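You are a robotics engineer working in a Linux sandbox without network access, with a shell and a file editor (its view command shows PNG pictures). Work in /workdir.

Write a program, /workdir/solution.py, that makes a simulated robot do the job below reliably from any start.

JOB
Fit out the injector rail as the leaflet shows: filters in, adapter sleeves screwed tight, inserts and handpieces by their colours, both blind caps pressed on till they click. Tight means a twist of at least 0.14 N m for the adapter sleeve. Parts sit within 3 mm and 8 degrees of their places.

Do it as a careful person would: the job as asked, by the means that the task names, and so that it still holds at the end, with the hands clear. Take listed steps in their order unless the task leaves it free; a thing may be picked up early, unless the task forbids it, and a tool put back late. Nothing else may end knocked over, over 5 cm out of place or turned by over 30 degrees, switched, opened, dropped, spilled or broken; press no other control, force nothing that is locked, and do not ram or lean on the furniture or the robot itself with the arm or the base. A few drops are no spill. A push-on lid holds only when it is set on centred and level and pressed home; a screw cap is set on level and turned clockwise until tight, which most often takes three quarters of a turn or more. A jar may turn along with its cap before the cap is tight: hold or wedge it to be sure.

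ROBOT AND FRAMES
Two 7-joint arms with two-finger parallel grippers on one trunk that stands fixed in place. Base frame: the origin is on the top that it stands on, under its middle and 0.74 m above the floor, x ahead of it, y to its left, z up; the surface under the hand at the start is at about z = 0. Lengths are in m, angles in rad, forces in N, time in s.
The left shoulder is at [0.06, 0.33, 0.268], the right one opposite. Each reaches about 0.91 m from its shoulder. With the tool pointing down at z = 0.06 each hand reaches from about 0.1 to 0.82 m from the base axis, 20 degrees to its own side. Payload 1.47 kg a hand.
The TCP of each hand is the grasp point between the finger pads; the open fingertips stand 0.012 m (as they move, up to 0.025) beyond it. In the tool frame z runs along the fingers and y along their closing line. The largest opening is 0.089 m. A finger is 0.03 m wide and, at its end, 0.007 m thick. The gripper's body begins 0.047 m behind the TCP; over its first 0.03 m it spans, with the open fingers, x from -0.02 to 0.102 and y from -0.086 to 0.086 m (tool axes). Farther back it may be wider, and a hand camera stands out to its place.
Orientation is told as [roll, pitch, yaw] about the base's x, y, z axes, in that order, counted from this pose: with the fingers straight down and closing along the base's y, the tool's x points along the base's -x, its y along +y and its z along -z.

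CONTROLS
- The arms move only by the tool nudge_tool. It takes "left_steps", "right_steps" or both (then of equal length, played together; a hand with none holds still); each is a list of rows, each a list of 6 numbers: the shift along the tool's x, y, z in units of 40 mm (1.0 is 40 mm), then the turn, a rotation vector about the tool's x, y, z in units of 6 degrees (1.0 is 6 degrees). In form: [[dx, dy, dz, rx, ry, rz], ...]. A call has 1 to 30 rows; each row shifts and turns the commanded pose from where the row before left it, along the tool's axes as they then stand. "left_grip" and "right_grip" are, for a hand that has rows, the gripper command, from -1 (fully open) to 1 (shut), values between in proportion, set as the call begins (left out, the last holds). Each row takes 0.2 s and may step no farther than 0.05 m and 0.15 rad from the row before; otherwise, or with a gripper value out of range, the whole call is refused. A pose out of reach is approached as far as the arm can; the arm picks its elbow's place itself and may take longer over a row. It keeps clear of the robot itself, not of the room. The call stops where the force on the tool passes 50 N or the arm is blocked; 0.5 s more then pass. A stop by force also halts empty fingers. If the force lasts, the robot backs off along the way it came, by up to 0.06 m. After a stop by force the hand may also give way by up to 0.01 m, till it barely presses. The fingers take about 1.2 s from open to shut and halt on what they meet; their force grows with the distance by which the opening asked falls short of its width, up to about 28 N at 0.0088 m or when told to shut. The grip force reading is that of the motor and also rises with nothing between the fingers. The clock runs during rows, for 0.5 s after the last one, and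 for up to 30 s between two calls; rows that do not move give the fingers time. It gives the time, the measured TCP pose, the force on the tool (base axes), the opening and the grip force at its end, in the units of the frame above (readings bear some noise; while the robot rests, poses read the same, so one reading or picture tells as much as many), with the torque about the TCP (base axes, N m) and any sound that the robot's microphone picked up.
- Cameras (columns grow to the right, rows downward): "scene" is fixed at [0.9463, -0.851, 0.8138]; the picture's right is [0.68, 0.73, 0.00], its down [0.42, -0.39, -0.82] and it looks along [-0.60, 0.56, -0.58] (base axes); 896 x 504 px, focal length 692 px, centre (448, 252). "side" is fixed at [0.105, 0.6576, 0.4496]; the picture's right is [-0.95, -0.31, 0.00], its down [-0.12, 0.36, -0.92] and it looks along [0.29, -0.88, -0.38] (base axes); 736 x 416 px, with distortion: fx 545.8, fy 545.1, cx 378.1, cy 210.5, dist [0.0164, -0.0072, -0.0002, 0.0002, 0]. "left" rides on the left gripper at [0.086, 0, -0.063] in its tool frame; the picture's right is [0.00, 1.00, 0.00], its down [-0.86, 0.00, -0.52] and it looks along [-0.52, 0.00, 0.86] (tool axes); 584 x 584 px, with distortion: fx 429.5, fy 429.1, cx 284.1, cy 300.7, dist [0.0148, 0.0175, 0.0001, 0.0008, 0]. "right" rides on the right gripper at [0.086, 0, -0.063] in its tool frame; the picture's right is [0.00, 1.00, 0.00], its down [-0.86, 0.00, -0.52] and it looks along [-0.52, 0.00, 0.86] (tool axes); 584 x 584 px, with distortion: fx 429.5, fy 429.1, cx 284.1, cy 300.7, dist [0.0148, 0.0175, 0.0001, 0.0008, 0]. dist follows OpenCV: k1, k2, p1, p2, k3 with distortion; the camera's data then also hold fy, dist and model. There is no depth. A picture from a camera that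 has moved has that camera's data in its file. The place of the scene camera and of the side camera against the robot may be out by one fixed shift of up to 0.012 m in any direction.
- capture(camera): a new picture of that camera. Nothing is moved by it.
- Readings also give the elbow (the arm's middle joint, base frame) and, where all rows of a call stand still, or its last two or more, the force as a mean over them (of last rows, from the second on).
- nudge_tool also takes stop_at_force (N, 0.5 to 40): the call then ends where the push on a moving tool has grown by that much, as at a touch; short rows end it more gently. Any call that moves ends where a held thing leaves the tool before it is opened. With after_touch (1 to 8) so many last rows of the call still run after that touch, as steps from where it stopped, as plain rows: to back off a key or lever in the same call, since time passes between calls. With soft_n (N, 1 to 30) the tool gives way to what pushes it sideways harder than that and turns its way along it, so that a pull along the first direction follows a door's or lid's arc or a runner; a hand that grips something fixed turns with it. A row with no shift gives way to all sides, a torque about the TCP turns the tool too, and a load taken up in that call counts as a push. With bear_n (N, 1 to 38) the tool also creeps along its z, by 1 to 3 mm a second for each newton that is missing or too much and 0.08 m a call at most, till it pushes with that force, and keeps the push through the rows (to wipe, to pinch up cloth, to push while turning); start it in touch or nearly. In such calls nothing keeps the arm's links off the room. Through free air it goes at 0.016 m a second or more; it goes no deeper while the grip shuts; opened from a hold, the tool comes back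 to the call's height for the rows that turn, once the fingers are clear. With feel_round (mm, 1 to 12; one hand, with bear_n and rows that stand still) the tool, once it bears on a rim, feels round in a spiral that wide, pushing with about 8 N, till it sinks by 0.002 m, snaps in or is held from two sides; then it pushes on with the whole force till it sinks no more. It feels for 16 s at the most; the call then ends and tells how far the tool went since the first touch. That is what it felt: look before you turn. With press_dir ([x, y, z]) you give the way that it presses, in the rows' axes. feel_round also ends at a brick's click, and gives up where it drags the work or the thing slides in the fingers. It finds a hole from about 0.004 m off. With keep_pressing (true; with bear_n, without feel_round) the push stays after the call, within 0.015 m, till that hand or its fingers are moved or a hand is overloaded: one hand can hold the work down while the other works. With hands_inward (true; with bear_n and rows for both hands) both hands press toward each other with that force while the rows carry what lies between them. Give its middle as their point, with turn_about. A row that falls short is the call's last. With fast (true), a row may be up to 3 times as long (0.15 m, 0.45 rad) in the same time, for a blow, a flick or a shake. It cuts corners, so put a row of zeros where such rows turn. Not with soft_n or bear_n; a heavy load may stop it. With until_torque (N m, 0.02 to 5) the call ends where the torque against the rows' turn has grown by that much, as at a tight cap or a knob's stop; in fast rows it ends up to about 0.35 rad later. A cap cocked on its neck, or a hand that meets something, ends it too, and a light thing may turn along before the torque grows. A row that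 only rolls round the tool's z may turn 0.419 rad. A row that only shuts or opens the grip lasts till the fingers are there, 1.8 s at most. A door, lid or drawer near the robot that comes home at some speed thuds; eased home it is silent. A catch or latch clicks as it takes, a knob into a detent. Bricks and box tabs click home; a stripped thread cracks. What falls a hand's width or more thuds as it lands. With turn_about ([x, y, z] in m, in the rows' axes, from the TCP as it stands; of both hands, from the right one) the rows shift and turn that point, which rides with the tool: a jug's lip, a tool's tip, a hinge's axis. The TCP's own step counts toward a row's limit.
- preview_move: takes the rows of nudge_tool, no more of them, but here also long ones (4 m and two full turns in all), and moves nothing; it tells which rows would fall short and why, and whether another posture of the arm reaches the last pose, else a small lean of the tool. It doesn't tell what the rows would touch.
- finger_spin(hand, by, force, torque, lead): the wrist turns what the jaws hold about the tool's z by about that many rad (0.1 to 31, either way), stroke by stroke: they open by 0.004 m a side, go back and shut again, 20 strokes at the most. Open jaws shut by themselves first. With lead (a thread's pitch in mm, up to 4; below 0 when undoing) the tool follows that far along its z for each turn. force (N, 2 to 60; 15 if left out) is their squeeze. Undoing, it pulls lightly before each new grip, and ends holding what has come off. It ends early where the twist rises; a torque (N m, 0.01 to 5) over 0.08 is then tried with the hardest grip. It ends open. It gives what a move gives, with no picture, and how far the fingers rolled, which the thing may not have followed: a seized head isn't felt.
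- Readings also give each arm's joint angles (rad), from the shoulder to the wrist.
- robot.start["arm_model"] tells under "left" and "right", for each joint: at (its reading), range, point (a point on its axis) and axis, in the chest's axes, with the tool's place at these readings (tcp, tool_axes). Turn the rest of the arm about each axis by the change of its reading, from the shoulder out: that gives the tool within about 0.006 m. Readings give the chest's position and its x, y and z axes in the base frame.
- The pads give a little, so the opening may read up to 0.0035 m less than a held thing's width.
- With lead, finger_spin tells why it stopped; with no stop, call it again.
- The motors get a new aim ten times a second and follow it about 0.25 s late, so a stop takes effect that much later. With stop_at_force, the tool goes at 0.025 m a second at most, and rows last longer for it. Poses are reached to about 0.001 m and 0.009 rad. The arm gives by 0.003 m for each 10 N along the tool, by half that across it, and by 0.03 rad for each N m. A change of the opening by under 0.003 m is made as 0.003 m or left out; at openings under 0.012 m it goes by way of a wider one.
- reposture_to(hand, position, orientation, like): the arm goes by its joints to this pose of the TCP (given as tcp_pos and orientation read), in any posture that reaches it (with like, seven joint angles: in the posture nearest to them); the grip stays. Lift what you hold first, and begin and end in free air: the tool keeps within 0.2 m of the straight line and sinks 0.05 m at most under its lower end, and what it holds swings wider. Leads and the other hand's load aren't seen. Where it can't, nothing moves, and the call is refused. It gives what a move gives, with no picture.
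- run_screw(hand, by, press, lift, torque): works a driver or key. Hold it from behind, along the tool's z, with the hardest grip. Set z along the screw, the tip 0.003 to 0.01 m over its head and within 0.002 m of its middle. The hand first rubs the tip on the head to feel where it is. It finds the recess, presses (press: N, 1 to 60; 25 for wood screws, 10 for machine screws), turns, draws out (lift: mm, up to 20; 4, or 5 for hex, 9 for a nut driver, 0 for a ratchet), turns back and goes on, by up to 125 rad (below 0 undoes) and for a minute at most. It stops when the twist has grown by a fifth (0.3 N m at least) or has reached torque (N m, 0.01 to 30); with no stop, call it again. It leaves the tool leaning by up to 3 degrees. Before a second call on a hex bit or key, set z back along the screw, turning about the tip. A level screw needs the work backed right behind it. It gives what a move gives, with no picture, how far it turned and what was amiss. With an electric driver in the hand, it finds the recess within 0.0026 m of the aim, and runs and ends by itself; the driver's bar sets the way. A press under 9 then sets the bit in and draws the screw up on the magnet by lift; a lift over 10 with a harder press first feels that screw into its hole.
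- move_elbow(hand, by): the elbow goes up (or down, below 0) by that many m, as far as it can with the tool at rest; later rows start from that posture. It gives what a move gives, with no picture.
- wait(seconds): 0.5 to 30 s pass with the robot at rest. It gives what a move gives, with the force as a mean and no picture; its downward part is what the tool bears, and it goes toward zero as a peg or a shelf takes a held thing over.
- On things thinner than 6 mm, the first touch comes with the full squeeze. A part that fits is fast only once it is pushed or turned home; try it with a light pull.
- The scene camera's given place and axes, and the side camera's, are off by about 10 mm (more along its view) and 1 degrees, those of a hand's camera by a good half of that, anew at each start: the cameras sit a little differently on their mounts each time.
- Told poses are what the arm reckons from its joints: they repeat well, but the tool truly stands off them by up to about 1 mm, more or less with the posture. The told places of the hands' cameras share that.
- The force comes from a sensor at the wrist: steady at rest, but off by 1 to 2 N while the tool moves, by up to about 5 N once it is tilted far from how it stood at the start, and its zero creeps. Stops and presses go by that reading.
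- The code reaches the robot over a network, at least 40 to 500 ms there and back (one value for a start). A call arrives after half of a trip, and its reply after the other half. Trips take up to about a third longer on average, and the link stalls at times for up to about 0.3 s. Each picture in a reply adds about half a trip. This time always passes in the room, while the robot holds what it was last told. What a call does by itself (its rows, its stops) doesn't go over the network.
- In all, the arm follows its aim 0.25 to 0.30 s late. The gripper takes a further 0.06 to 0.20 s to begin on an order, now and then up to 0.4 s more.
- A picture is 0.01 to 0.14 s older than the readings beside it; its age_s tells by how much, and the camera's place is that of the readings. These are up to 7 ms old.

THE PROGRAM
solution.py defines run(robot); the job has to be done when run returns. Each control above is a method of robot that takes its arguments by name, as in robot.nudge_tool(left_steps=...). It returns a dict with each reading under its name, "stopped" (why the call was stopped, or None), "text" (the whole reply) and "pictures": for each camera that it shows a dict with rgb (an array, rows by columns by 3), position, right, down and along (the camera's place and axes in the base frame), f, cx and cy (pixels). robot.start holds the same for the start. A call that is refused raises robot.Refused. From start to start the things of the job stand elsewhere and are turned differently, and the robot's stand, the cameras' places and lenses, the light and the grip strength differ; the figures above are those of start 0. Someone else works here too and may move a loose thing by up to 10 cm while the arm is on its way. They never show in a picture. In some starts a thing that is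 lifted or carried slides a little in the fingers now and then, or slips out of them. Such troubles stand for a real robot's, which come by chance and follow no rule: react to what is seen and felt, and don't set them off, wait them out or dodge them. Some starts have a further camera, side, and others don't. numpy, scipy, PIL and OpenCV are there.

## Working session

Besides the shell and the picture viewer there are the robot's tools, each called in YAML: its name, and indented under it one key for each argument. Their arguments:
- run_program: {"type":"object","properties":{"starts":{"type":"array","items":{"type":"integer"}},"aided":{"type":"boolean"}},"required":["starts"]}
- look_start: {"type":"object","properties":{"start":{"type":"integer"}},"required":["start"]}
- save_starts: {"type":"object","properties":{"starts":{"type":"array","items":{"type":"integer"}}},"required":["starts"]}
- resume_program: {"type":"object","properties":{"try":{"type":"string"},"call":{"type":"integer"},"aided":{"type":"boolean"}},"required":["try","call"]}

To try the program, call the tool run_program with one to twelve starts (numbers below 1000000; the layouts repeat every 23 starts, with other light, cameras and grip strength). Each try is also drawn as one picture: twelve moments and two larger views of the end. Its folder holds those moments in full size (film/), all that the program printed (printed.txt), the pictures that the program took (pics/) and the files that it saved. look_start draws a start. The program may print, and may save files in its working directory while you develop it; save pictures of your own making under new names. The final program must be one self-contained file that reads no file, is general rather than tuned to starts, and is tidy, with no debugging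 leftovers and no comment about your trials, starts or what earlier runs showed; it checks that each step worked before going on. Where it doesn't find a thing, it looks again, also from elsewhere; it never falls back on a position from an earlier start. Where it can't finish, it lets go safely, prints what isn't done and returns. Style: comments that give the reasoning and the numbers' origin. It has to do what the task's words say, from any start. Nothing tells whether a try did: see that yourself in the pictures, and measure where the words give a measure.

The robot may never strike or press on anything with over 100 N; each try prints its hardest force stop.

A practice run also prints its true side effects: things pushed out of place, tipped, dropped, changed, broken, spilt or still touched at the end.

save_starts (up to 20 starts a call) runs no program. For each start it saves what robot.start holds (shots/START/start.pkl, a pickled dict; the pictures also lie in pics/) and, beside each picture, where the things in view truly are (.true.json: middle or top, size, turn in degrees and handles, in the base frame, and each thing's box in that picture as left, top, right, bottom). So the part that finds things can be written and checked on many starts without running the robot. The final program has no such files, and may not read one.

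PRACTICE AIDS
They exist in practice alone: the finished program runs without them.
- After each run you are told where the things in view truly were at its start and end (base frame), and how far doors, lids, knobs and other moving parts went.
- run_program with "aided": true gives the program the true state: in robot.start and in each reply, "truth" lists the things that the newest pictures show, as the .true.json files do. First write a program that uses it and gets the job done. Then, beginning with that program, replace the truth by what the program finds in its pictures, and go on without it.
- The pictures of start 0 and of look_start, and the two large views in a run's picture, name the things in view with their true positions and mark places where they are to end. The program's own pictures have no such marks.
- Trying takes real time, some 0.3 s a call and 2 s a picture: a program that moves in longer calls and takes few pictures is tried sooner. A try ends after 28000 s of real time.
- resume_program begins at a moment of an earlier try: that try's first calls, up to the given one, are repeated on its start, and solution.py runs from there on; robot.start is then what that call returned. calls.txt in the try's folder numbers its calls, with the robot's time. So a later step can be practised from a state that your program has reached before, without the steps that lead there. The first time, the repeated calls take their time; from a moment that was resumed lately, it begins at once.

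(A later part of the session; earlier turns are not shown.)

```bash
cd /workdir; cat src/d_find.py
```

```text
# ---------------------------------------------------------------------------------------------
# Finding things in pictures
# ---------------------------------------------------------------------------------------------

def face_of(view, part):
    """Points that show the part's own colour: on the end that is up, or on the near side of its middle."""
    kind = part.kind
    if kind is HANDPIECE or part.stance == LYING:
        band = np.vstack([circle(min(kind.radius, 0.01), kind.middle + z, 20) for z in (-0.003, 0, 0.003)])
        return band[band[:, :2] @ apply(inv(part.pose), view.pos)[:2] > 0]
    return circle(kind.radius * (0.85 if kind is INSERT else 0.6), kind.height if part.stance == UPRIGHT else 0)


def colour_support(view, part, poses):
    """For a coloured part in each of these like poses, the share of its face that shows its colour.

    Bare steel follows a handpiece's band, which tells it from the insert under it, so colour there counts against it.
    """
    def share(points):
        return view.sample(view.colours[part.colour], view.project([apply(pose, points) for pose in poses])).mean(1)

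    face = face_of(view, part)
    return share(face) - (part.kind is HANDPIECE) * share(face + 0.012 * UP)


def marking_support(view, kind, poses):
    """For a part in each of these like poses, how well its streaks show, and how well its grooves."""
    support = []
    for points, tangents in markings(kind, apply(inv(poses[0]), view.pos)):
        _, normals = view.trace(view.from_base @ poses[0], points, tangents)
        support.append(view.support(view.project([apply(pose, points) for pose in poses]), normals, 1.5).mean(1))
    return np.array(support).reshape(-1, len(poses))


def fit_part(view, part, moved, spread, trials=None, above=-1.0):
    """The part with its outline laid onto the picture's edges; its score is the share of the outline that fits.

    moved(x) is its pose for a few free numbers x, which are 0 for the pose it has and likely to lie within
    spread of that. The best of the trials for x is the start. The outline counts from z = above up.
    """
    x = np.zeros(len(spread))
    for reach in (3, 2, 1.5) if trials is None else (None, 3, 2, 1.5):
        points, tangents = part_outline(part.kind, apply(inv(moved(x)), view.pos))
        shown = view.shows(apply(moved(x), points)) & (points[:, 2] > above)
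        points, tangents = points[shown], tangents[shown]
        if len(points) < max(10, 0.3 * len(shown)):
            return part.at(part.pose)
        pixels, normals = view.trace(view.from_base @ moved(x), points, tangents)
        if reach is None:
            poses = [moved(trial) for trial in trials]
            merit = view.support(view.project([apply(pose, points) for pose in poses]), normals, 1.5).mean(1)
            if part.colour:
                merit += colour_support(view, part, poses)
            elif part.stance == LYING:
                merit += 0.3 * marking_support(view, part.kind, poses).sum(0)
            x = trials[merit.argmax()]
            continue
        found, clear = view.edges(pixels, normals, reach)

        def misfit(y):
            return ((view.project(apply(moved(y), points)) - found) * normals).sum(1)[clear]

        # Neighbouring points err alike, so the outline counts as eight measurements, each good to half a pixel.
        weight = np.sqrt(8 / len(points))
        x = least_squares(lambda y: np.r_[weight * np.arctan(misfit(y) / 0.5), y / spread], x, x_scale=spread).x
    pixels, normals = view.trace(view.from_base @ moved(x), points, tangents)
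    fits = (abs(misfit(x)) < 1) & (view.support(pixels, normals, 0.5)[clear] > 0.2)
    return Part(part.kind, part.colour, moved(x), float(fits.sum() / len(points)))


def darker(view, part, inner, outer, z):
    """How bright a small circle across the part's axis is against a wider one."""
    inside, outside = (view.sample(view.grey, view.project(apply(part.pose, circle(r, z)))) for r in (inner, outer))
    return np.percentile(inside, 5) / np.percentile(outside, 25)


def bore_shows(view, sleeve):
    """Whether a standing sleeve's bore shows dark in its floor; it does to 25 or 35 degrees off the axis."""
    return darker(view, sleeve, 0.0015, 0.006, 0.028 if sleeve.stance == UPRIGHT else 0.025) < 0.6


def coloured_like(view, part):
    """Whether the picture's colours at the part's place are those of its kind."""
    kind, face = part.kind, apply(part.pose, face_of(view, part))
    grey = view.at(view.grey, face)
    if len(grey) <= 0.3 * len(face):
        return False
    if kind is HANDPIECE:
        return colour_support(view, part, [part.pose])[0] > 0.45
    if kind is INSERT:
        return view.at(view.colours[part.colour], face).mean() > 0.8
    if view.at(view.tinted, face).mean() > 0.3:
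        return False
    if kind is CAP:
        return np.percentile(grey, 90) < 0.5
    if kind is FILTER and part.stance == LYING:
        red, _, blue = view.at(view.rgb, face).mean(0)
        return grey.mean() > 0.75 and red > 1.04 * blue     # it is cream: 8 % redder than the bench
    if kind is FILTER:
        return np.percentile(grey, 10) > 0.75
    if part.stance == LYING:
        return marking_support(view, kind, [part.pose])[0, 0] > 0.15
    rim = view.at(view.grey, part.pos * [1, 1, 0] + circle(0.0148, part.mark[2] + kind.middle))
    # Its rim mirrors the room and is mostly bright; with a good outline it need only be lighter than a cap.
    return len(rim) > 10 and np.percentile(rim, 75) > (0.45 if part.score > 0.5 else 0.65)


def looks_like(view, part):
    """Whether the part's outline fits well enough and its colours are right."""
    needed = 0.45
    if part.kind is SLEEVE and (part.stance == LYING or bore_shows(view, part)):
        needed = 0.3     # its steel may hardly stand out from the bench
    elif part.kind is CAP and part.mark[2] < 0.02:
        needed = 0.75    # on the grey bench it shows nearly all of its outline, other black things up to 0.7 of it
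    elif part.kind is INSERT and part.stance != UPRIGHT:
        needed = 0.6     # an outline that is turned wrongly fits up to that
    return part.score >= needed and coloured_like(view, part)


def locate(view, part, within):
    """The part as this picture shows it, if it is within that distance of where it is thought to be; or None."""
    kind = part.kind
    step = max(0.001, 1.5 * norm(part.mark - view.pos) / view.lens[0, 0])
    span = np.linspace(-within, within, 1 + 2 * int(np.ceil(within / step)))
    if part.stance == LYING:
        seen = fit_lying(view, part, span)
    else:
        hidden = -1     # the height up to which it is sunk in its holder or its seat
        if part.stance == UPRIGHT and part.pos[2] > 0.002:
            hidden = kind.sunk if part.pos[2] < 0.02 else 0 if kind in (SLEEVE, CAP) else kind.mouth - kind.seat
        seen = fit_part(view, part, lambda x: frame([*x, 0]) @ part.pose, [0.01, 0.01], grid(span, span), hidden)
    return seen if looks_like(view, seen) else None


def fit_lying(view, part, span):
    """A part most often lies flat, but a handpiece may be propped on something and an insert rest on its flange."""
    kind = part.kind

    def moved(x):
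        shift, turn, tilt, lift = np.r_[x[:2], 0], x[2], *np.r_[x[3:], 0, 0][:2]
        mark = view.on_level(view.project(part.mark + shift), kind.radius + lift)
        return tilted(kind, mark, part.heading + turn, kind.slope + tilt)

    seen = other = fit_part(view, part, moved, [0.01, 0.01, 0.2], grid(span, span, [-0.12, 0, 0.12]))
    if seen.score < 0.6 and kind is HANDPIECE:
        trials = grid(span[::2], span[::2], [-0.1, 0, 0.1], [-0.4, -0.2, 0, 0.2, 0.4], [0.008, 0.016, 0.024, 0.032])
        other = fit_part(view, part, moved, [0.01, 0.01, 0.2, 0.3, 0.02], trials)
    elif seen.score < 0.7 and kind is INSERT:
        other = fit_part(view, part, moved, [0.01, 0.01, 0.2, 0.3], grid(span, span, [-0.12, 0, 0.12], [-kind.slope]))
    return other if other.score > seen.score + 0.2 else seen


def either_way_up(view, part, within):
    """As locate, for a part that may have fallen and be the other way round from what is thought."""
    def merit(way):
        if way.stance == LYING:
            return way.score + marking_support(view, way.kind, [way.pose]).sum()
        if way.kind is CAP:     # both ways have one outline, but the hole is darker than the rim
            return (darker(view, way, 0.005, 0.012, CAP.height * (way.stance == UPRIGHT)) - 0.65) * way.stance
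        return way.score

    seen = locate(view, part, within)
    if part.kind in (FILTER, HANDPIECE):    # the one is alike at both ends, the other is not mistaken
        return seen
    other = locate(view, part.on_bench(part.mark, part.heading + np.pi, -part.stance), within)
    return other if other and (not seen or merit(other) > merit(seen) + 0.05) else seen


def see_held(view, part):
    """The held part as it sits now: it may have slid between the pads or swung about them."""
    pads = view.hand @ frame(apply(inv(view.hand) @ part.pose, UP * part.kind.reach))

    def moved(x):
        return pads @ frame([x[0], 0, 0], [0, x[2], 0]) @ inv(pads) @ part.pose @ frame(-UP * x[1])

    unmoved = fit_part(view, part, moved, [0.0005, 0.001, 0.02])
    trials = grid(np.arange(-0.004, 0.0041, 0.001), np.arange(-0.006, 0.4 * part.kind.height, 0.001), [-0.12, 0, 0.12])
    slid = fit_part(view, part, moved, [0.001, 0.02, 0.05], trials)
    # What it was when the fingers closed on it is known better than a picture tells, unless that no longer fits.
    return slid if slid.score > max(unmoved.score + 0.25, 0.6) else part


def standing(view, kind, colour, middle, within):
    """The part that stands at this mark, in its holder or on the bench; or None.

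    A holder is dark grey round it and the bench light grey: teeth and printed pictures have neither.
    """
    radius, top = {FILTER: (0.012, 0.012), HANDPIECE: (0.018, 0.03)}.get(kind, (0.024, 0.0))
    places = [(kind.rest, top, view.grey < 0.72), (0, 0, view.grey > 0.72)] if kind.sunk else [(0, 0, True)]
    for rest, level, fitting in places:
        point = view.on_level(view.project(middle), middle[2] + rest - kind.rest) * [1, 1, 0]
        round_it = view.at(fitting & ~view.tinted, point + circle(radius, level))
        if len(round_it) > 20 and round_it.mean() > 0.55:
            return locate(view, Part(kind, colour, frame(point + UP * rest)), within)
    return None


def lying_handpiece(view, colour, middle):
    """The handpiece that lies on its side with its band at this mark, or None."""
    middle = view.on_level(view.project(middle), HANDPIECE.radius)
    poses = [tilted(HANDPIECE, middle, heading, 0) for heading in np.radians(np.arange(0, 360, 3))]
    # Streaks of light run along its steel, which reaches twice as far beyond the band one way as the other.
    support = [marking_support(view, HANDPIECE, [pose]).mean() for pose in poses]
    return locate(view, Part(HANDPIECE, colour, poses[np.argmax(support)]), 0.003) if max(support) > 0.25 else None


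def seen_from_above(view, part):
    """The pose of an upright handpiece right under the camera: a bent one's glinting head sticks out over its body."""
    back = np.array([point for point in circle(0.0097, 0.04) if point[0] > -0.005])
    points, tangents = strokes([[(-0.003, y, 0.105), (-0.016, y, 0.105)] for y in (-0.005, 0.005)], 0.0005)
    points, tangents = np.vstack([points, back]), np.vstack([tangents, np.cross(UP, back) / 0.0097])
    head = grid(np.linspace(-0.014, -0.003, 6), np.linspace(-0.003, 0.003, 4), [0.105])
    glints = cv2.GaussianBlur(norm(view.slopes[0.5], axis=2), (0, 0), 1)
    shifts, matches = grid(*[np.linspace(-0.005, 0.005, 21)] * 2, [0])[:, None], []
    for heading in np.radians(np.arange(0, 360, 2)):
        pose = frame(part.pos, UP * heading)
        _, normals = view.trace(view.from_base @ pose, points, tangents)
        merit = (view.support(view.project(apply(pose, points) + shifts), normals, 1.5).mean(1)
                 + 0.5 * view.sample(glints, view.project(apply(pose, head) + shifts)).mean(1))
        matches.append((merit.max(), frame(shifts[merit.argmax(), 0]) @ pose))
    return max(matches, key=lambda match: match[0])[1]


def best_of(parts):
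    return max(filter(None, parts), key=lambda part: part.score, default=None)


def find_parts(view):
    """All parts that wait in this picture. The least ring strengths lie between those of parts and of look-alikes."""
    parts = [standing(view, SLEEVE, "", middle, 0.002) for middle in view.rings(0.0418, 0.0128, 0.0162, 0.4)
             if bore_shows(view, Part(SLEEVE, "", frame(middle * [1, 1, 0])))]
    parts += [standing(view, CAP, "", middle, 0.006) for middle in view.rings(0.012, 0.0125, 0.015, 0.2)]
    parts += [standing(view, FILTER, "", middle, 0.002) for middle in view.rings(0.027, 0.0045, 0.0065, 0.7)]
    for colour, mask in view.colours.items():
        parts += [standing(view, INSERT, colour, middle, 0.006) for middle in view.blobs(mask, 0.018, 2e-4, 15e-4)]
        for middle in view.blobs(mask, 0.043, 2e-5, 3.5e-4):
            # Only the band's near side shows, so an upright axis lies about 7 mm behind the patch.
            away = (middle - view.pos) * [1, 1, 0]
            parts.append(best_of([standing(view, HANDPIECE, colour, middle + 0.007 * away / norm(away), 0.006),
                                  lying_handpiece(view, colour, middle)]))
    return [part for part in parts if part]


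def find_fallen(view, kind, colour):
    """The short parts of this sort that lie on their side or stand on their head, within 0.25 of the camera's foot."""
    sort, headings, where = Part(kind, colour, np.eye(4)), np.radians(np.arange(0, 180, 15)), (view.pos, 0.25)
    patterns = [lying_pattern(kind, heading) for heading in headings]
    # The pattern tells the heading of a long part; a squat one looks much the same across as along.
    guesses = [sort.on_bench(middle, heading, LYING)
               for _, middle, k in view.matches(1.3 * kind.radius, patterns, kind.height / 2 + 0.007, 0.2, *where)
               for heading in (headings[k:k + 1] if kind.height > 2 * kind.radius else headings)]
    if kind is not FILTER:
        guesses += [sort.on_bench(middle, 0, UPENDED)
                    for middle in view.rings(kind.height, 0.7 * kind.radius, kind.radius, 0.2, *where)]
    # Model teeth and the corners of their block have bright colour round them.
    found = filter(None, [either_way_up(view, guess, 0.006) for guess in guesses if coloured_like(view, guess)
                          and view.sample(view.tinted, view.project(guess.mark + circle(0.026))).mean() < 0.3])
    return [part for part in found if kind is not SLEEVE or part.stance == LYING or bore_shows(view, part)]


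def bare(view, spots, radius):
    """For each spot, whether the picture shows nothing but plain bench that far round it."""
    disc = grid(*[np.linspace(-radius, radius, 21)] * 2, [0])
    pixels = view.project(spots[:, None] + disc[norm(disc, axis=1) <= radius])
    plain = view.clear & ~view.tinted & (view.grey > 0.65) & (norm(view.slopes[1.5], axis=2) < 0.35)
    return view.sample(plain, pixels).all(1) & view.shows(spots) & (norm(spots - view.pos, axis=1) < 0.55)
```

```bash
cd /workdir; cat src/e_calibrate.py src/f_arm.py
```

```text
def find_rail(view):
    """The rail's pose, with x away from the robot, from a row of six evenly spaced port rims; or None."""
    rims = np.array(view.rings(PORTS[0, 2], 0.006, 0.0098, 0.3)[:30])
    best, best_support = None, 0.3
    for a, b in combinations(rims, 2):
        # Before it is calibrated, a camera's scale may be off by 7 %. Glare may hide one of the rims.
        scale = norm(b - a) / 0.3
        if abs(scale - 1) > 0.1 or (norm(np.linspace(a, b, 6)[:, None] - rims, axis=2).min(1) < 0.004).sum() < 5:
            continue
        across = np.cross(b - a, UP)
        across *= np.sign(across @ (a + b))
        rail = frame((a + b) / 2 * [1, 1, 0], UP * np.arctan2(across[1], across[0]))
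        # A loose part may stand in line with the ports, so the rail's edges must show at both ends.
        ends = [strokes([[(x, end * 0.13, 0.032), (x, end * 0.18, 0.032)] for x in (-0.02, 0.02)], 0.004) for end in (-1, 1)]
        support = min(view.support(*view.trace(view.from_base @ rail, points * [scale, scale, 1], tangents), 1.5).mean()
                      for points, tangents in ends)
        if support > best_support:
            best, best_support = rail, support
    return best


def finger_misfit(views, mount, reach):
    """Finds the fingers' edges near where this mount puts them; gives their misfit (pixels) for any mount."""
    matches = []
    for view in views:
        points, tangents = finger_outline(view.width)
        pixels, normals = view.trace(inv(mount), points, tangents)
        found, clear = view.edges(pixels, normals, reach)
        matches.append((points[clear], found[clear], normals[clear]))
    points, found, normals = map(np.vstack, zip(*matches))
    return lambda other: ((views[0].pixels(apply(inv(other), points)) - found) * normals).sum(1)


def mount_from_fingers(views):
    """The camera's pose in the tool frame, from pictures of its own fingers at several openings."""
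    # The told place is off by up to 10 mm across the view and 20 mm along it, and its axes by about 0.01 rad.
    across = np.arange(-0.016, 0.0161, 0.0012)
    shifts, support = grid(across, across, np.arange(-0.03, 0.031, 0.003)), 0
    for view in views:
        points, tangents = (rows[::3] for rows in finger_outline(view.width))
        _, normals = view.trace(inv(CAMERA), points, tangents)
        support += view.support(view.pixels(apply(inv(CAMERA), points) - shifts[:, None]), normals, 3).mean(1)
    x = np.r_[shifts[support.argmax()], 0, 0, 0]
    for reach in (6, 4, 2, 2):
        misfit = finger_misfit(views, CAMERA @ frame(x[:3], x[3:]), reach)
        x = least_squares(lambda y: np.r_[misfit(CAMERA @ frame(y[:3], y[3:])) / 0.3, y[3:] / 0.01], x,
                          loss="cauchy", x_scale=1e-3).x
    return CAMERA @ frame(x[:3], x[3:])


def port_near(view, point, within):
    """The middle of the bare port's rim that this picture shows within that distance of the point, or None."""
    if view.frames(point + circle(0.012)).all():
        for middle in view.rings(point[2], 0.006, 0.0098, 0.35, point, within + 0.015):
            if apart(middle, point) < within:
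                return middle
    return None


def mount_and_rail(views, mount, rail):
    """Refines both from pictures of the rail at four turns of the wrist.

    The fingers alone leave the camera's pitch uncertain by 0.01 rad; the ports must stay put while the
    wrist turns, which settles it. The weights are the scatter of each kind of measurement.
    """
    for within in (0.025, 0.006):
        sightings = []
        for view in views:
            view.set_mount(mount)
            for k, point in enumerate(apply(rail, PORTS)):
                middle = port_near(view, point, within)
                if middle is not None:
                    sightings.append((view, k, view.project(middle)))
        if len({view for view, _, _ in sightings}) < 3 or len({k for _, k, _ in sightings}) < 3:
            raise Setback("too few of the rail's ports showed to calibrate a camera")
        fingers = finger_misfit(views, mount, 2)

        def misfit(x):
            moved, ports = mount @ frame(x[:3], x[3:6]), apply(rail @ frame(x[6:9], UP * x[9]), PORTS)
            seen = [view.pixels(apply(inv(view.hand @ moved), ports[k])) - pixel for view, k, pixel in sightings]
            return np.r_[fingers(moved), np.ravel(seen) / 0.5, x[8] / 0.0006]

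        x = least_squares(misfit, np.zeros(10), loss="soft_l1", x_scale=1e-3).x
        mount, rail = mount @ frame(x[:3], x[3:6]), rail @ frame([x[6], x[7], 0], UP * x[9])
    return mount, rail


def read_labels(views, rail):
    """The colours of the labels under the four middle ports, on the rail's -x side; None unless all show."""
    colours = []
    for port in PORTS[1:5]:
        label = apply(rail, grid([-0.0204], port[1] + np.linspace(-0.01, 0.01, 7), [0.017, 0.02, 0.023]))
        facing = [view for view in views if apply(inv(rail), view.pos)[0] < -0.05]
        votes = {colour: sum(view.at(view.colours[colour], label).sum() for view in facing) for colour in HUES}
        colour = max(votes, key=votes.get)
        if votes[colour] < max(10, 0.7 * sum(votes.values())):
            return None
        colours.append(colour)
    return colours if len(set(colours)) == 4 else None


def textured_points(views):
    """Points in space that two of the pictures show alike; most are print on a leaflet."""
    sift, features, points = cv2.SIFT_create(contrastThreshold=0.03), [], [np.zeros((0, 3))]
    for view in views:
        keys, looks = sift.detectAndCompute(np.uint8(np.clip(150 * view.grey, 0, 255)), np.uint8(view.clear))
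        if len(keys) > 2:
            features.append((view, view.rays([key.pt for key in keys]), looks))
    for (a, rays_a, looks_a), (b, rays_b, looks_b) in combinations(features, 2):
        pairs = [(best.queryIdx, best.trainIdx) for best, second in cv2.BFMatcher().knnMatch(looks_a, looks_b, k=2)
                 if best.distance < 0.8 * second.distance]
        if pairs and norm(b.pos - a.pos) > 0.06:
            u, v = rays_a[[i for i, _ in pairs]], rays_b[[j for _, j in pairs]]
            normal = np.cross(u, v)
            square = (normal ** 2).sum(1) + 1e-12
            depth = (np.cross(b.pos - a.pos, v) * normal).sum(1) / square
            meet = (abs(normal @ (b.pos - a.pos)) < 0.003 * np.sqrt(square)) & (depth > 0.1) & (depth < 0.8)
            points.append(a.pos + u[meet] * depth[meet, None])
    return np.vstack(points)


def find_leaflet(views):
    """The leaning leaflet: its pose (on its lower edge, y along it, z up the sheet) and half width; or None."""
    points = textured_points(views)
    points = points[(points[:, 2] > 0.01) & (points[:, 2] < 0.35)]
    if len(points) < 30:
        return None
    a, b, c = points[np.random.default_rng(0).integers(len(points), size=(3, 2000))]
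    normals = np.cross(b - a, c - a)
    normals /= norm(normals, axis=1, keepdims=True) + 1e-12
    on_plane = abs(normals @ points.T - (normals * a).sum(1, keepdims=True)) < 0.004
    on_plane[(abs(normals[:, 2]) < 0.3) | (abs(normals[:, 2]) > 0.7)] = False   # it leans by 17 to 45 degrees
    sheet = points[on_plane[on_plane.sum(1).argmax()]]
    if len(sheet) < 30:
        return None
    middle = sheet.mean(0)
    normal = np.linalg.svd(sheet - middle, full_matrices=False)[2][2]
    normal *= -np.sign(normal[2])
    pose = frame(middle, UP * np.arctan2(normal[1], normal[0])) @ frame(turn=[0, -np.arcsin(normal[2]), 0])
    ends = np.percentile(apply(inv(pose), sheet)[:, 1], [1, 99])
    # Up to 0.045 of blank margin lies beyond the print.
    return pose @ frame([0, ends.mean(), -middle[2] / pose[2, 2]]), np.ptp(ends) / 2 + 0.045


# ---------------------------------------------------------------------------------------------
# The arms
# ---------------------------------------------------------------------------------------------

DOWN = np.diag([-1.0, 1.0, -1.0, 1.0])   # the tool's pose at orientation [0, 0, 0]
TRAVEL = 0.33       # reposture_to may sink by 0.05: from here the fingertips still clear all that stands on the bench
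WIDEST = 0.0889


def tool_pose(point, yaw, pitch=0.0):
    """The tool pointing down; it looks towards yaw, and a pitch below 0 leans it towards its camera."""
    return frame(point, UP * yaw) @ frame(turn=[0, pitch, 0]) @ DOWN


def backed(pose, distance):
    return pose @ frame([0, 0, -distance])


def way_up(pose, z, back):
    """Two poses that lead up to that height: drawn back along the fingers by at most so much, then straight up."""
    out = backed(pose, np.clip((z - pose[2, 3]) / -pose[2, 2], 0, back))
    return [out, raised(out, max(0.0, z - out[2, 3]))]


def grip_pose(kind, point, yaw, pitch=0.0):
    """The tool's pose with the part that stands on this point between its fingertips."""
    # A leaning finger dips a corner, so it takes the short parts a little higher.
    tips = point + UP * (kind.reach + 0.008 * abs(np.tan(pitch)) * (kind.height < 0.03))
    return backed(tool_pose(tips, yaw, pitch), tip_depth(2 * kind.radius))


def foothold(size):
    """How far the fingertips stay off the bench when they hold a fallen part that is this high."""
    return max(0.0015, 0.35 * size - 0.006)


def fingertips(width, opening):
    return grid([-0.016, 0.016], np.array([-1, 1]) * (opening / 2 + 0.007), [tip_depth(width)])


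def lying_grip(part, turn, aside, pitch, roll, width, opening):
    """The tool's pose astride a lying part: turned against its axis, and set aside along the pads."""
    pose = frame(part.mark, part.pose[:3, 2] * roll) @ tool_pose(np.zeros(3), part.heading + turn, pitch)
    pose = frame(aside * np.cross(pose[:3, 1], UP)) @ pose
    lowest = part.mark[2] - part.kind.radius + foothold(2 * part.kind.radius)
    return backed(pose, (lowest - apply(pose, fingertips(width, opening))[:, 2].min()) / -pose[2, 2])


def corner_grip(part, pitch):
    """A leaning grip whose fingertips clear the bench both now and after the quarter turn to the next stance."""
    kind, width = part.kind, 2 * part.kind.radius
    pose, ups, lacking = tool_pose(part.mark, part.heading + np.pi * (pitch < 0), pitch), [], []
    for state in (part, part.on_bench(part.mark, part.heading, part.stance + 1)):
        into = state.pose @ inv(part.pose)
        ups.append(into[2, :3])
        lacking.append(foothold(width if state.stance == LYING else kind.height)
                       - apply(into @ pose, fingertips(width, width))[:, 2].min())
    return frame(np.linalg.solve([*ups, pose[:3, 1]], [*lacking, 0])) @ pose


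class Arm:
    """One arm with its hand and camera. aim is the commanded pose, from which nudge_tool counts its rows."""

    def __init__(self, robot, side):
        self.robot, self.side = robot, side
        model, chest = robot.start["arm_model"][side], np.array(robot.start["chest position"])
        self.zero, self.limits = np.array(model["at"]), np.array(model["range"])
        # Rows stop turning the wrist at about 2.65 rad, and a straighter elbow than 0.8 rad moves poorly.
        self.limits[6], self.limits[3, 0] = (-2.65, 2.65), 0.8
        self.pivots = np.array(model["point"]) + chest
        self.axes = np.array(model["axis"]) / norm(model["axis"], axis=1, keepdims=True)
        self.tcp, self.tool = np.array(model["tcp"]) + chest, Rotation.from_matrix(np.transpose(model["tool_axes"]))
        self.base = self.pivots[0] * [1, 1, 0]
        self.sign = np.sign(self.base[1])
        self.mount, self.offsets = CAMERA, []
        self.read(robot.start)
        self.aim = self.pose

    def read(self, reply):
        self.pose = frame(reply[self.side + "_tcp_pos"],
                          Rotation.from_euler("xyz", reply[self.side + "_orientation"]).as_rotvec()) @ DOWN
        self.width, self.squeeze = reply[self.side + "_width"], reply[self.side + "_grip_force"]
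        self.stopped = reply.get("stopped") or ""

    @property
    def holding(self):
        """Empty fingers either press on nothing or are shut. Rubber pushes back with 1 N or more."""
        return self.squeeze > 0.5 and self.width > 0.005

    def look(self):
        """A picture. The hand's pose is taken from the picture's own data, as the arm may have settled since."""
        picture = self.robot.capture(camera=self.side)["pictures"][self.side]
        turn = Rotation.from_matrix(np.c_[picture["right"], picture["down"], picture["along"]] @ CAMERA[:3, :3].T)
        self.offsets.append(turn.inv().apply(picture["position"] - self.pose[:3, 3]))
        self.pose = frame(picture["position"] - turn.apply(np.median(self.offsets, axis=0)), turn.as_rotvec())
        return View(picture, self.pose, self.width, self.mount)

    def bearing(self, pose):
        """Where the tool is round the arm's column, and how the wrist is turned against that (0 to 2 pi)."""
        azimuth = np.arctan2(*(pose[:3, 3] - self.base)[1::-1])
        return azimuth, (yaw_of(pose) - azimuth) % (2 * np.pi)

    def posture(self, pose):
        """Rough joint angles for this pose, with the elbow up and the wrist away from its stops."""
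        azimuth, wrist = self.bearing(pose)
        return [-self.sign * azimuth, -0.2, 0.0, 2.4, 0.0, 0.9, self.sign * (wrist - np.pi)]

    def leeway(self, poses, blocks=()):
        """For each pose, the least angle that a joint has left to its stops.

        It is -1 where the pose is out of reach, or where the forearm would come too near one of the blocks.
        """
        poses = np.array(poses)
        wanted, q = Rotation.from_matrix(poses[:, :3, :3]), np.array([self.posture(pose) for pose in poses])
        for _ in range(20):
            turn, shift, pivots, axes = Rotation.identity(len(q)), 0, [], []
            for pivot, axis, angle in zip(self.pivots, self.axes, (q - self.zero).T):
                pivots.append(turn.apply(pivot) + shift)
                axes.append(turn.apply(axis))
                turn = turn * Rotation.from_rotvec(np.outer(angle, axis))
                shift = pivots[-1] - turn.apply(pivot)
            tcp = turn.apply(self.tcp) + shift
            # The seventh equation keeps the elbow in the upright plane; 0.3 m weighs a turn against a shift.
            error = np.c_[poses[:, :3, 3] - tcp, 0.3 * (wanted * (turn * self.tool).inv()).as_rotvec(), -0.1 * q[:, 2]]
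            rates = np.stack([np.c_[np.cross(axis, tcp - pivot), 0.3 * axis, np.full(len(q), 0.1 * (k == 2))]
                              for k, (pivot, axis) in enumerate(zip(pivots, axes))], axis=1)
            step = np.linalg.solve(rates @ rates.transpose(0, 2, 1) + 1e-4 * np.eye(7), rates @ error[..., None])[..., 0]
            q = np.clip(q + step / np.maximum(1, abs(step).max(1, keepdims=True) / 0.5), *self.limits.T)
        left = np.minimum(q - self.limits[:, 0], self.limits[:, 1] - q)
        # The forearm runs from over the column to the wrist, 0.3 behind the TCP, and has to pass the mast at the origin.
        mast = norm(np.linspace(self.base, poses[:, :3, 3] - 0.3 * poses[:, :3, 2], 30)[..., :2], axis=2).min(0)
        # It is 0.1 thick, and cranked sideways by 0.06. These points lie just inside its lower face.
        forearm = np.stack([pivots[4] + back * axes[4] + aside * axes[5] - 0.035 * UP
                            for back, aside in grid(np.linspace(0, 0.3, 6), [-0.06, 0, 0.06])], axis=1)
        able = (abs(error).max(1) < 0.001) & (mast > 0.075) & (clearance(forearm, blocks) > 0.05)
        return np.where(able, left.min(1), -1.0)

    def nudge(self, rows, **options):
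        self.read(self.robot.nudge_tool(**{self.side + "_steps": rows}, **options))

    def rows(self, poses, step, turn_step=0.14):
        rows, last = [], self.aim
        for pose in poses:
            shift, turn = apply(inv(last), pose[:3, 3]), turn_between(last, pose)
            count = max(1, int(np.ceil(max(norm(shift) / step, norm(turn) / turn_step))))
            rows += [np.r_[shift @ frame(turn=turn * k / count)[:3, :3] / 0.04, turn / np.radians(6)] / count
                     for k in range(count)]
            last = pose
        return np.array(rows).tolist()

    def can(self, poses):
        """Whether the robot itself finds all of this way within reach."""
        preview = self.robot.preview_move(**{self.side + "_steps": self.rows(poses, np.inf, np.inf)})
        return "fall short" not in preview["text"]

    def move(self, *poses, step=0.04, **options):
        """Goes straight from pose to pose; False if it was stopped on the way."""
        rows = self.rows(poses, step)
        for first in range(0, len(rows), 30):
            self.nudge(rows[first:first + 30], **options)
            if self.stopped:
                self.aim = self.pose
                return False
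        self.aim = poses[-1]
        return True

    def go(self, *poses, **options):
        """A move through free air, which has to arrive."""
        if not self.move(*poses, **options) or norm((self.pose - self.aim)[:3, 3]) > 0.006:
            self.aim = self.pose
            raise Setback(f"the {self.side} arm did not get through: {self.stopped or 'it fell short'}")

    def feel(self, *poses, force=4.0):
        """A slow move that ends at the first touch; True if there was one."""
        return not self.move(*poses, step=0.004, stop_at_force=force)

    def press(self, force, **options):
        """Pushes straight down with that force, which leaves the aim 0.4 mm too deep for each newton."""
        self.nudge([[0.0] * 6] * 6, bear_n=force, press_dir=(-self.aim[2, :3]).tolist(), **options)
        self.aim = raised(self.pose, -0.0004 * force)

    def open_to(self, width):
        self.nudge([[0.0] * 6], **{self.side + "_grip": float(np.clip(1 - 2 * width / WIDEST, -1, 1))})

    def reposture(self, pose):
        try:
            self.read(self.robot.reposture_to(
                hand=self.side, position=pose[:3, 3].tolist(), like=np.array(self.posture(pose)).tolist(),
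                orientation=Rotation.from_matrix((pose @ DOWN)[:3, :3]).as_euler("xyz").tolist()))
        except self.robot.Refused as refusal:
            raise Setback(f"the {self.side} arm can't get there: {refusal}") from refusal
        self.aim = pose
        if self.stopped or norm((self.pose - pose)[:3, 3]) > 0.006:
            self.aim = self.pose
            raise Setback(f"the {self.side} arm did not get there: {self.stopped}")

    def spin(self, by, lead):
        """Turns a sleeve on its thread; whether it came up against the torque, which is 1.5 times that asked for."""
        self.read(self.robot.finger_spin(hand=self.side, by=by, lead=lead, force=15, torque=0.22))
        self.aim = self.pose
        return "torque" in self.stopped

    def rise(self):
        if self.pose[2, 3] < TRAVEL - 0.01:
            self.move(raised(self.aim, TRAVEL - self.aim[2, 3]))

    def park(self):
        """Out of the other arm's way, high above its own end of the bench."""
        self.rise()
        self.reposture(tool_pose(self.base + [0.24, self.sign * 0.17, 0.36], np.pi))

    def arc(self, start, end, bulge, righting):
        """Level poses from one to the other round the column, with the wrist turning the way that is open.

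        Half way, the curve swerves to its left by bulge, and the hand has lost that share of its lean.
        """
        (azimuth, wrist), (to_azimuth, to_wrist) = self.bearing(start), self.bearing(end)
        radius, to_radius = apart(start[:3, 3], self.base), apart(end[:3, 3], self.base)
        swing, spin = to_azimuth - azimuth, to_azimuth + to_wrist - azimuth - wrist
        lean = turn_between(start, frame(turn=-UP * spin) @ end)
        aside, poses = np.cross(UP, (end - start)[:3, 3]) / (apart(start[:3, 3], end[:3, 3]) + 1e-6), []
        for share in np.linspace(0, 1, 21)[1:]:
            angle, out, swell = azimuth + share * swing, radius + share * (to_radius - radius), np.sin(np.pi * share)
            pose = frame(turn=UP * share * spin) @ start @ frame(turn=share * lean)
            pose = frame(turn=np.cross(UP, pose[:3, 2]) * righting * swell) @ pose
            pose[:3, 3] = self.base + [out * np.cos(angle), out * np.sin(angle), start[2, 3]] + aside * bulge * swell
            poses.append(pose)
        return poses
```

```bash
cd /workdir; cat src/g_bench.py src/h_plan.py
```

```text
# ---------------------------------------------------------------------------------------------
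# What stands where, and how near the hand comes to it
# ---------------------------------------------------------------------------------------------

def skin(x, y, z, step):
    """Points on the faces of the box that spans these ranges."""
    points = grid(*[np.linspace(low, high, 2 + int((high - low) / step)) for low, high in (x, y, z)])
    return points[((points == points.min(0)) | (points == points.max(0))).any(1)]


@lru_cache
def hand_points(width):
    """The hand's surface in the tool frame, as measured in the other hand's pictures."""
    y, z = width / 2, tip_depth(width)
    half = np.vstack([skin((-0.016, 0.016), (y, y + 0.007), (z - 0.04, z), 0.009),              # finger
                      skin((-0.01, 0.01), (y + 0.007, y + 0.014), (z - 0.04, z - 0.01), 0.011),
                      skin((-0.014, 0.014), (y + 0.007, y + 0.02), (z - 0.055, z - 0.04), 0.015),  # its hinge
                      grid([-0.007, 0.007], [y + 0.026], [z - 0.056]),                           # the outer link
                      grid([-0.007, 0.007], [y + 0.032], [z - 0.063]),
                      grid([-0.007, 0.007], [y + 0.037], [z - 0.071]),
                      grid([-0.007, 0.007], [y + 0.042], [z - 0.08, z - 0.095])])
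    return np.vstack([half, half * [1, -1, 1],
                      skin((-0.024, 0.024), (-0.04, 0.04), (-0.07, -0.047), 0.025),      # the body
                      skin((-0.037, 0.037), (-0.053, 0.053), (-0.16, -0.08), 0.03),
                      skin((-0.053, -0.03), (-0.018, 0.018), (-0.118, -0.077), 0.03),
                      skin((0.08, 0.114), (-0.015, 0.015), (-0.1, -0.06), 0.02),        # the camera and its bracket
                      grid([0.06], [-0.015, 0.015], [-0.105]),
                      *[circle(0.047, z, 12) for z in (-0.19, -0.23, -0.27)]])            # the wrist


@lru_cache
def part_points(kind):
    return np.vstack([circle(kind.radius, z, 8) for z in np.linspace(0, kind.height, 2 + int(kind.height / 0.015))])


class Bench:
    """All that is known of the things on the bench."""

    def __init__(self, arms):
        self.rail, self.holders, self.boards = None, [], []
        self.ports = {}       # for each arm, where its own joints and camera put the ports
        self.wanted = {FILTER, SLEEVE, CAP, INSERT, HANDPIECE}    # the kinds of which some are still to be fitted
        self.loose = []
        self.fitted = []      # what sits on the rail, in the order in which it went on
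        self.fallen = set()   # the kinds of which one may have fallen
        self.clearings = set()   # (x, y) of spots that a picture has shown bare
        # The robot's own mast between the arms, and their columns with the shoulders on top.
        self.robot = [block(np.eye(4), 0, 0, 0, 0.08, 0.047), block(np.eye(4), 0, 0, 0, 1, 0.022),
                      block(frame([-0.022, 0, 0]), 0.063, 0, 0.095, 0.125, 0.031),
                      block(frame([0.04, 0, 0]), 0.031, 0.023, 0.095, 0.125, 0.005)]
        for arm in arms:
            self.robot += [block(frame(arm.base), 0, 0, 0, 0.17, 0.065), block(frame(arm.base), 0, 0, 0.17, 0.33, 0.085)]

    def seated(self, arm, kind, colour, port):
        """The part as it is to sit on this port."""
        return Part(kind, colour, frame([*self.ports[arm][port, :2], kind.seat], UP * yaw_of(self.rail)))

    def on_port(self, port):
        return [part for part in self.fitted if apart(part.pos, apply(self.rail, PORTS[port])) < 0.01]

    def waiting(self, kind, colour):
        return [part for part in self.loose if part.kind is kind and part.colour == colour]

    def itself(self, part):
        """All entries that stand for this part: there is only one of each coloured sort."""
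        return self.waiting(part.kind, part.colour) if part.colour else [part]

    def rail_blocks(self):
        blocks = [block(self.rail, 0.02, 0.18, 0, 0.032), block(self.rail @ frame([0, -0.19, 0]), 0.008, 0.013, 0, 0.025)]
        blocks += [block(self.rail @ frame([0, y, 0]), 0.046, 0.0125, 0, 0.012) for y in (-0.12, 0.12)]
        return blocks + [block(self.rail @ frame(port), 0, 0, -0.02, 0, 0.01) for port in PORTS]

    @staticmethod
    def part_blocks(part):
        kind = part.kind
        if kind is not HANDPIECE:
            return [block(part.pose, 0, 0, 0, kind.height, kind.radius)]
        # It tapers above the grip, and its head stands 0.0155 off the axis, towards its own -x.
        head = (0, 0, 0.07, kind.height, 0.013) if part.stance == LYING else (0.0078, 0, 0.07, kind.height, 0.006)
        return [block(part.pose, 0, 0, 0, 0.07, kind.radius), block(part.pose @ frame([-head[0], 0, 0]), *head)]

    def things(self, but=()):
        parts = [part for part in self.loose + self.fitted if part not in but]
        return self.boards + self.holders + self.rail_blocks() + sum(map(self.part_blocks, parts), [])

    def blocks(self, but=()):
        return self.robot + self.things(but)

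    def screened(self, view, but):
        """The view, told what may stand in the line of sight."""
        view.screens = [screen for screen in self.blocks(but) if not any(screen is holder for holder in self.holders)]
        return view

    def has_room_for(self, part):
        """Whether a part can be there at all: holes and screws in the fixed things look much like parts."""
        in_holder = part.stance == UPRIGHT and part.pos[2] > 0.002
        solid = self.robot + self.rail_blocks() + self.holders * (not in_holder)
        return clearance(np.array([[*part.mark[:2], 0.005]]), solid) > part.kind.radius - 0.005

    def note(self, view, *sort):
        """Adds the parts that this picture shows, and the fallen ones of that sort (kind, colour) if one is given.

        What it misses is kept, unless bare bench shows in its place.
        """
        found = find_parts(self.screened(view, self.loose))
        self.loose = [part for part in self.loose if not bare(view, part.mark[None], 0.025)[0]]
        if sort and sort[0] is not HANDPIECE:
            found += find_fallen(view, *sort)
        found = [part for part in found if part.kind in self.wanted and self.has_room_for(part)]
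        for part in found:
            rivals = [old for old in self.loose if part.overlaps(old)]
            same = [old for old in rivals if (str(old), old.stance == LYING) == (str(part), part.stance == LYING)]
            if any(apart(old.mark, part.mark) < 0.005 for old in same):
                continue
            if all(other in same or other.score <= part.score for other in rivals + found if part.overlaps(other)):
                self.loose = [old for old in self.loose if old not in rivals] + [part]
                if part.stance == UPRIGHT:
                    part.pose[:3, :3] = self.rail[:3, :3]
        spots = apply(self.rail, grid(np.linspace(-0.14, 0.14, 15), np.linspace(-0.36, 0.36, 19), [0]))
        self.clearings |= {(x, y) for x, y, _ in spots[bare(view, spots, 0.04)]}

    def add_holders(self):
        """The tray and the stand lie under the rows of filters and handpieces."""
        for kind, half_width, overhang, height in ((FILTER, 0.015, 0.022, 0.012), (HANDPIECE, 0.023, 0.026, 0.03)):
            row = [part.pos * [1, 1, 0] for part in self.loose if part.kind is kind]
            for a, b in combinations(row, 2):
                if apart(a, b) < 0.06:
                    pose = frame((a + b) / 2, UP * np.arctan2(*(b - a)[1::-1]))
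                    self.holders.append(block(pose, apart(a, b) / 2 + overhang, half_width, 0, height))


# ---------------------------------------------------------------------------------------------
# Planning: which hand takes a part, how, and along which way
# ---------------------------------------------------------------------------------------------

YAWS = np.radians(np.arange(0, 360, 10))
PITCHES = np.radians([0, -10, 10, -18, 18, -26, -34, -42])
CORNER_PITCHES = np.radians([52, 58, 47, -35])  # at either end of a quarter turn the camera still clears the bench
LEAN_COST = 8   # for each rad: an upright hand holds best, so it leans only where it can't get there otherwise
AIR = 0.007     # between a part and each of the open fingers
HOVER = 0.055   # from this high over its seat, a held part no longer hides the seat from the camera


def standoff(part, grip):
    """The pose on the way to this grip from which the part is looked at, with the fingertips above it."""
    return backed(grip, (0.045 if part.stance == LYING else part.kind.height - part.kind.reach + 0.03) / -grip[2, 2])


def way_out(part, grip, z=TRAVEL):
    """The way up from a grip. A part may stand under an overhang, so the hand first draws well back."""
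    return way_up(grip, z, 0.075 if part.stance == LYING else 0.15)


def lifted(part, grip):
    """The grip raised until the part is out of its holder."""
    return raised(grip, part.kind.sunk + 0.005)


def likeness(first, second):
    """How alike two poses of the tool are turned: 1 if the same, near 0 if they differ by a radian."""
    return np.exp(-(norm(turn_between(first, second)) / 0.5) ** 2)


def lowest_cost(options):
    return min((cost for cost, _ in options), default=np.inf)


@dataclass
class Move:
    """One part from one place to another."""
    arm: Arm
    part: Part
    target: Part        # the same part as it is to end
    held: np.ndarray    # its pose in the tool frame
    width: float        # its size between the pads
    air: float = AIR
    hover: float = HOVER    # the carry ends this far above the target; 0 if it is only drawn along the bench
    port: int = None    # None for a move to another spot on the bench

    @property
    def grip(self):
        return self.part.pose @ inv(self.held)

    @property
    def goal(self):
        return self.target.pose @ inv(self.held)

    @property
    def opening(self):
        return self.width + 2 * self.air

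    @property
    def hold(self):
        return self.width - self.part.kind.squash if self.part.kind.squash else 0.0


class Planner:
    """Plans the moves for one step. It weighs options as (cost, move); a cost under 4 is an easy move."""

    def __init__(self, arms, bench, port):
        self.arms, self.bench, self.port = arms, bench, port
        self.busy = None    # the arm that is at work; changing to the other one takes time
        self.failed = []    # moves that did not work
        self.detours = 0    # how many moves have only led to another spot on the bench

    def costs(self, arm, paths, opening, but):
        """How awkward each of these paths of the hand is, and inf where it won't do.

        Less than 12 mm between the hand and anything else costs, and so do a joint within 0.4 rad of its
        stop and work near the other arm.
        """
        paths = np.array(paths)
        leeway = np.minimum(arm.leeway(paths[:, 0], self.bench.things(but)), arm.leeway(paths[:, -1]))
        costs, able = np.full(len(paths), np.inf), leeway > 0.02
        if able.any():
            points = np.array([np.vstack([apply(pose, hand_points(opening)) for pose in path]) for path in paths[able]])
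            room = clearance(points, self.bench.blocks(but), 0.012)
            crowding = np.maximum(0.3 - norm(paths[able, 0, :2, 3] - arm.base[:2] * [1, -1], axis=1), 0)
            cost = (0.012 - room) / 0.004 + np.maximum(0.4 - leeway[able], 0) + 10 * crowding
            costs[able] = np.where((room > 0.0005) & (points[..., 2].min(1) > 0.001), cost, np.inf)
        return costs

    def taking_costs(self, arm, part, grips, opening):
        paths, sights = [], []
        for grip in grips:
            out, top = way_out(part, lifted(part, grip))
            paths.append([grip, lifted(part, grip), backed(grip, 0.04), standoff(part, grip), out, top])
            sights.append(np.linspace(part.mark, apply(standoff(part, grip), CAMERA[:3, 3]), 20))
        costs = self.costs(arm, paths, opening, self.bench.itself(part))
        costs += 2 * (clearance(np.array(sights), self.bench.blocks(self.bench.itself(part))) < 0.003)
        if part.kind is HANDPIECE and part.stance == UPRIGHT:
            # Its head has to point roughly along the pads, or it meets the finger links.
            askew = np.arcsin(np.minimum(abs(np.array(grips)[:, :3, 1] @ part.pose[:3, 0]), 1))
            costs = np.where(askew < np.radians(35), costs + 2 * askew, np.inf)
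        for move in self.failed:
            if move.arm is arm and apart(move.part.pos, part.pos) < 0.02:
                costs += [0.5 + 2 * likeness(move.grip, grip) for grip in grips]
        return costs

    def can_take(self, move):
        return np.isfinite(self.taking_costs(move.arm, move.part, [move.grip], move.opening)[0])

    def giving_costs(self, moves):
        arm, part, port, paths = moves[0].arm, moves[0].part, moves[0].port, []
        for move in moves:
            goal = move.goal
            # Sleeves are screwed, and caps and inserts pressed, with the hand upright.
            upright = tool_pose(goal[:3, 3], yaw_of(goal)) if port is not None and not part.kind.sunk else goal
            paths.append([goal, upright, backed(goal, 0.04), standoff(move.target, goal), raised(goal, move.hover)])
        but = self.bench.itself(part) + ([] if port is None else self.bench.on_port(port))
        costs = self.costs(arm, paths, moves[0].opening, but)
        for failed in self.failed:
            costs += [(failed.arm is arm) * likeness(failed.goal, path[0]) for path in paths]
        return costs

    def options(self, arm, part, grips, extra, targets, width, air=AIR, **how):
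        """The better ones of these grips, which cost so much extra, each with each of the targets (part: its cost)."""
        taking = self.taking_costs(arm, part, grips, width + 2 * air) + extra + 0.25 * (arm is not self.busy)
        pairs = [(taking[k] + cost, Move(arm, part, target, inv(grips[k]) @ part.pose, width, air, **how))
                 for k in np.argsort(taking)[:max(3, 36 // (len(targets) or 1))] if np.isfinite(taking[k])
                 for target, cost in targets.items()]
        giving = self.giving_costs([move for _, move in pairs]) if pairs else []
        return [(first + second + 0.1 * norm(turn_between(move.grip, move.goal)), move)
                for (first, move), second in zip(pairs, giving) if np.isfinite(second)]

    def fitting(self, parts, turns):
        """Moves that bring one of these upright parts to the port, turned by one of these angles against the rail."""
        options = []
        for pitch, arm, part in product(PITCHES, self.arms, parts):
            kind, extra = part.kind, LEAN_COST * abs(pitch)
            if extra <= lowest_cost(options):
                seat = self.bench.seated(arm, kind, part.colour, self.port).pose
                options += self.options(arm, part, [grip_pose(kind, part.pos, part.heading + yaw, pitch) for yaw in YAWS],
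                                        extra, {part.at(seat @ frame(turn=UP * turn)): 0 for turn in turns},
                                        2 * kind.radius, hover=kind.mouth - kind.seat + HOVER, port=self.port)
        return options

    def room(self, part, poses):
        """How much space the part has round it in each of these poses."""
        points = np.array([apply(pose, part_points(part.kind)) for pose in poses])
        return clearance(points, self.bench.blocks(self.bench.itself(part)))

    def places(self, part, stance):
        """The part in that stance in a few roomy clearings, each with what it would cost to take it from there."""
        clearings = sorted(self.bench.clearings)
        if not clearings:
            return {}
        spots, poses = [], np.array([frame([x, y, 0]) for x, y in clearings])
        for pose in poses[np.argsort(0.1 * norm(poses[:, :3, 3] - part.mark, axis=1) - self.room(part, poses))]:
            if all(apart(pose[:3, 3], spot) > 0.07 for spot in spots):
                spots.append(pose[:3, 3])
        places = [part.on_bench(spot, yaw, stance) for spot in spots[:8] for yaw in YAWS[::4]]
        grips = [[corner_grip(place, pitch) for pitch in CORNER_PITCHES[[0, -1]]] if stance == LYING else
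                 [grip_pose(part.kind, place.pos, place.heading + turn) for turn in (0, np.pi)] for place in places]
        paths = [[grip, *way_out(place, grip, 0.25)] for place, pair in zip(places, grips) for grip in pair]
        costs = np.hstack([self.costs(arm, paths, 2 * (part.kind.radius + AIR), self.bench.itself(part)).reshape(-1, 2)
                           for arm in self.arms])
        # One good grip is needed there, and more of them leave more choice.
        costs = costs.min(1) + 0.5 * np.isinf(costs).sum(1)
        roomy = self.room(part, [place.pose for place in places]) > 0.025
        return {place: cost for place, cost, fits in zip(places, costs, roomy) if fits and np.isfinite(cost)}

    def turning(self, part):
        """Moves that stand a lying part on its end, or lay an upended one on its side.

        A hand that came from above would end level, with its body in the bench. So it takes the part leaning
        one way, and sets it down leaning the other way.
        """
        width = 2 * part.kind.radius
        if part.kind is HANDPIECE and (self.room(part, [part.pose])[0] < 0.002 or part.mark[2] > width / 2 + 0.002):
            return []   # it may be propped on something, at an angle that isn't known well enough
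        if part.stance == UPENDED:
            # It is round, so it may be taken to face the way in which a hand leans best.
            ways = [part.on_bench(part.mark, yaw, UPENDED) for yaw in YAWS]
            grips = [corner_grip(way, CORNER_PITCHES[0]) for way in ways]
            costs = np.min([self.taking_costs(arm, part, grips, width + 2 * AIR) for arm in self.arms], axis=0)
            part.pose = ways[costs.argmin()].pose
        grips, places = [corner_grip(part, pitch) for pitch in CORNER_PITCHES], self.places(part, part.stance + 1)
        return sum((self.options(arm, part, grips, 0, places, width) for arm in self.arms), [])

    def shifting(self, part):
        """Moves that bring a part as it is to a clearing, where it can be taken in a better way."""
        kind, places = part.kind, self.places(part, part.stance)
        if part.stance == UPRIGHT:
            yaws, pitches = grid(part.heading + YAWS, PITCHES).T
            ways = [([grip_pose(kind, part.pos, *angles) for angles in zip(yaws, pitches)],
                     LEAN_COST * abs(pitches), 2 * kind.radius)]
        else:
            # What has rolled against something lies along it, and has its ends free.
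            sizes = [(0, 2 * kind.radius)] + [(np.pi / 2, kind.height)] * (kind is not HANDPIECE)
            turns, asides, pitches = grid([0, np.pi], [0, 0.008, -0.008, 0.013, -0.013, 0.0165, -0.0165],
                                          np.radians([0, -20, 20, 35])).T
            ways = [([lying_grip(part, *way, 0, width, width + 2 * AIR) for way in zip(turns + across, asides, pitches)],
                     50 * abs(asides) + 3 * abs(pitches), width) for across, width in sizes]
        return sum((self.options(arm, part, grips, extra + 2 * (1 + self.detours), places, width)
                    for arm, (grips, extra, width) in product(self.arms, ways)), [])

    def drawing_out(self, part):
        """Moves that nip a lying part where it is too close to something, and draw it away along the bench."""
        shifts, width, air = np.vstack([circle(0.03, count=12), circle(0.05, count=12)]), 2 * part.kind.radius, 0.0025
        room = np.array([self.room(part, [frame(share * shift) @ part.pose for share in (0, 0.1, 0.3, 0.6, 1)])
                         for shift in shifts])
        freed = (room.min(1) > room[:, 0] - 0.001) & (room[:, -1] > room[:, 0] + 0.005)
        places = [part.at(frame(shifts[k]) @ part.pose) for k in np.argsort(-room[:, -1]) if freed[k]][:2]
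        grips = [lying_grip(part, turn, aside, 0, roll, width, width + 2 * air)
                 for turn, aside, roll in grid([0, np.pi], [0, 0.02, -0.02], np.radians([0, -18, 18, -33, 33]))]
        return sum((self.options(arm, part, grips, 6, dict.fromkeys(places, 0), width, air, hover=0.0)
                    for arm in self.arms), [])

    def next_move(self, parts, busy):
        """The best move towards getting one of these parts onto the port, or None."""
        self.busy, upright = busy, [part for part in parts if part.stance == UPRIGHT]
        # A handpiece is to face as on the leaflet; the other parts are round.
        facing = any(part.kind is HANDPIECE for part in upright)
        options = self.fitting(upright, [0] if facing else YAWS[::2])
        for moves, stances, easy in ((self.turning, (UPENDED, LYING), 4), (self.shifting, (LYING, UPRIGHT), 4),
                                     (self.drawing_out, (LYING,), 8)):
            for part in parts:
                if part.stance in stances and lowest_cost(options) > easy:
                    options += moves(part)
        if facing and lowest_cost(options) > 14:
            options = self.fitting(upright, YAWS[::2]) or options
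        return min(options, key=lambda option: option[0])[1] if options else None

    def routes(self, move):
        """Ways from the grip to above the goal, the plainest first.

        Each runs as low as leaves 0.02 of room, so that a part that slips has little way to fall.
        """
        arm, part, end = move.arm, move.part, raised(move.goal, move.hover)
        if not move.hover:
            yield [move.grip, end]
            return
        start, blocks = lifted(part, move.grip), self.bench.blocks(self.bench.itself(part))
        load = apply(move.held, part_points(part.kind))
        if part.kind is HANDPIECE:   # its smooth taper may slide down between the pads
            load = np.vstack([load, apply(move.held, circle(part.kind.radius, -0.03, 8))])
        body = np.vstack([hand_points(move.width), load])
        for needed, righting, bulge in product((0.02, 0.006), (0, 1), (0, 0.06, -0.06, 0.12, -0.12, 0.18, -0.18)):
            for z in np.arange(max(start[2, 3], end[2, 3]), TRAVEL + 0.04, 0.03):
                out, top = way_out(part, start, z)
                over = [top] + arm.arc(top, raised(end, z - end[2, 3]), bulge, righting)
                if (clearance(np.vstack([apply(pose, body) for pose in over]), blocks, needed) >= needed
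                        and arm.leeway(over, self.bench.things()).min() > 0):
                    yield [start, out, *over, end]
                    break
```

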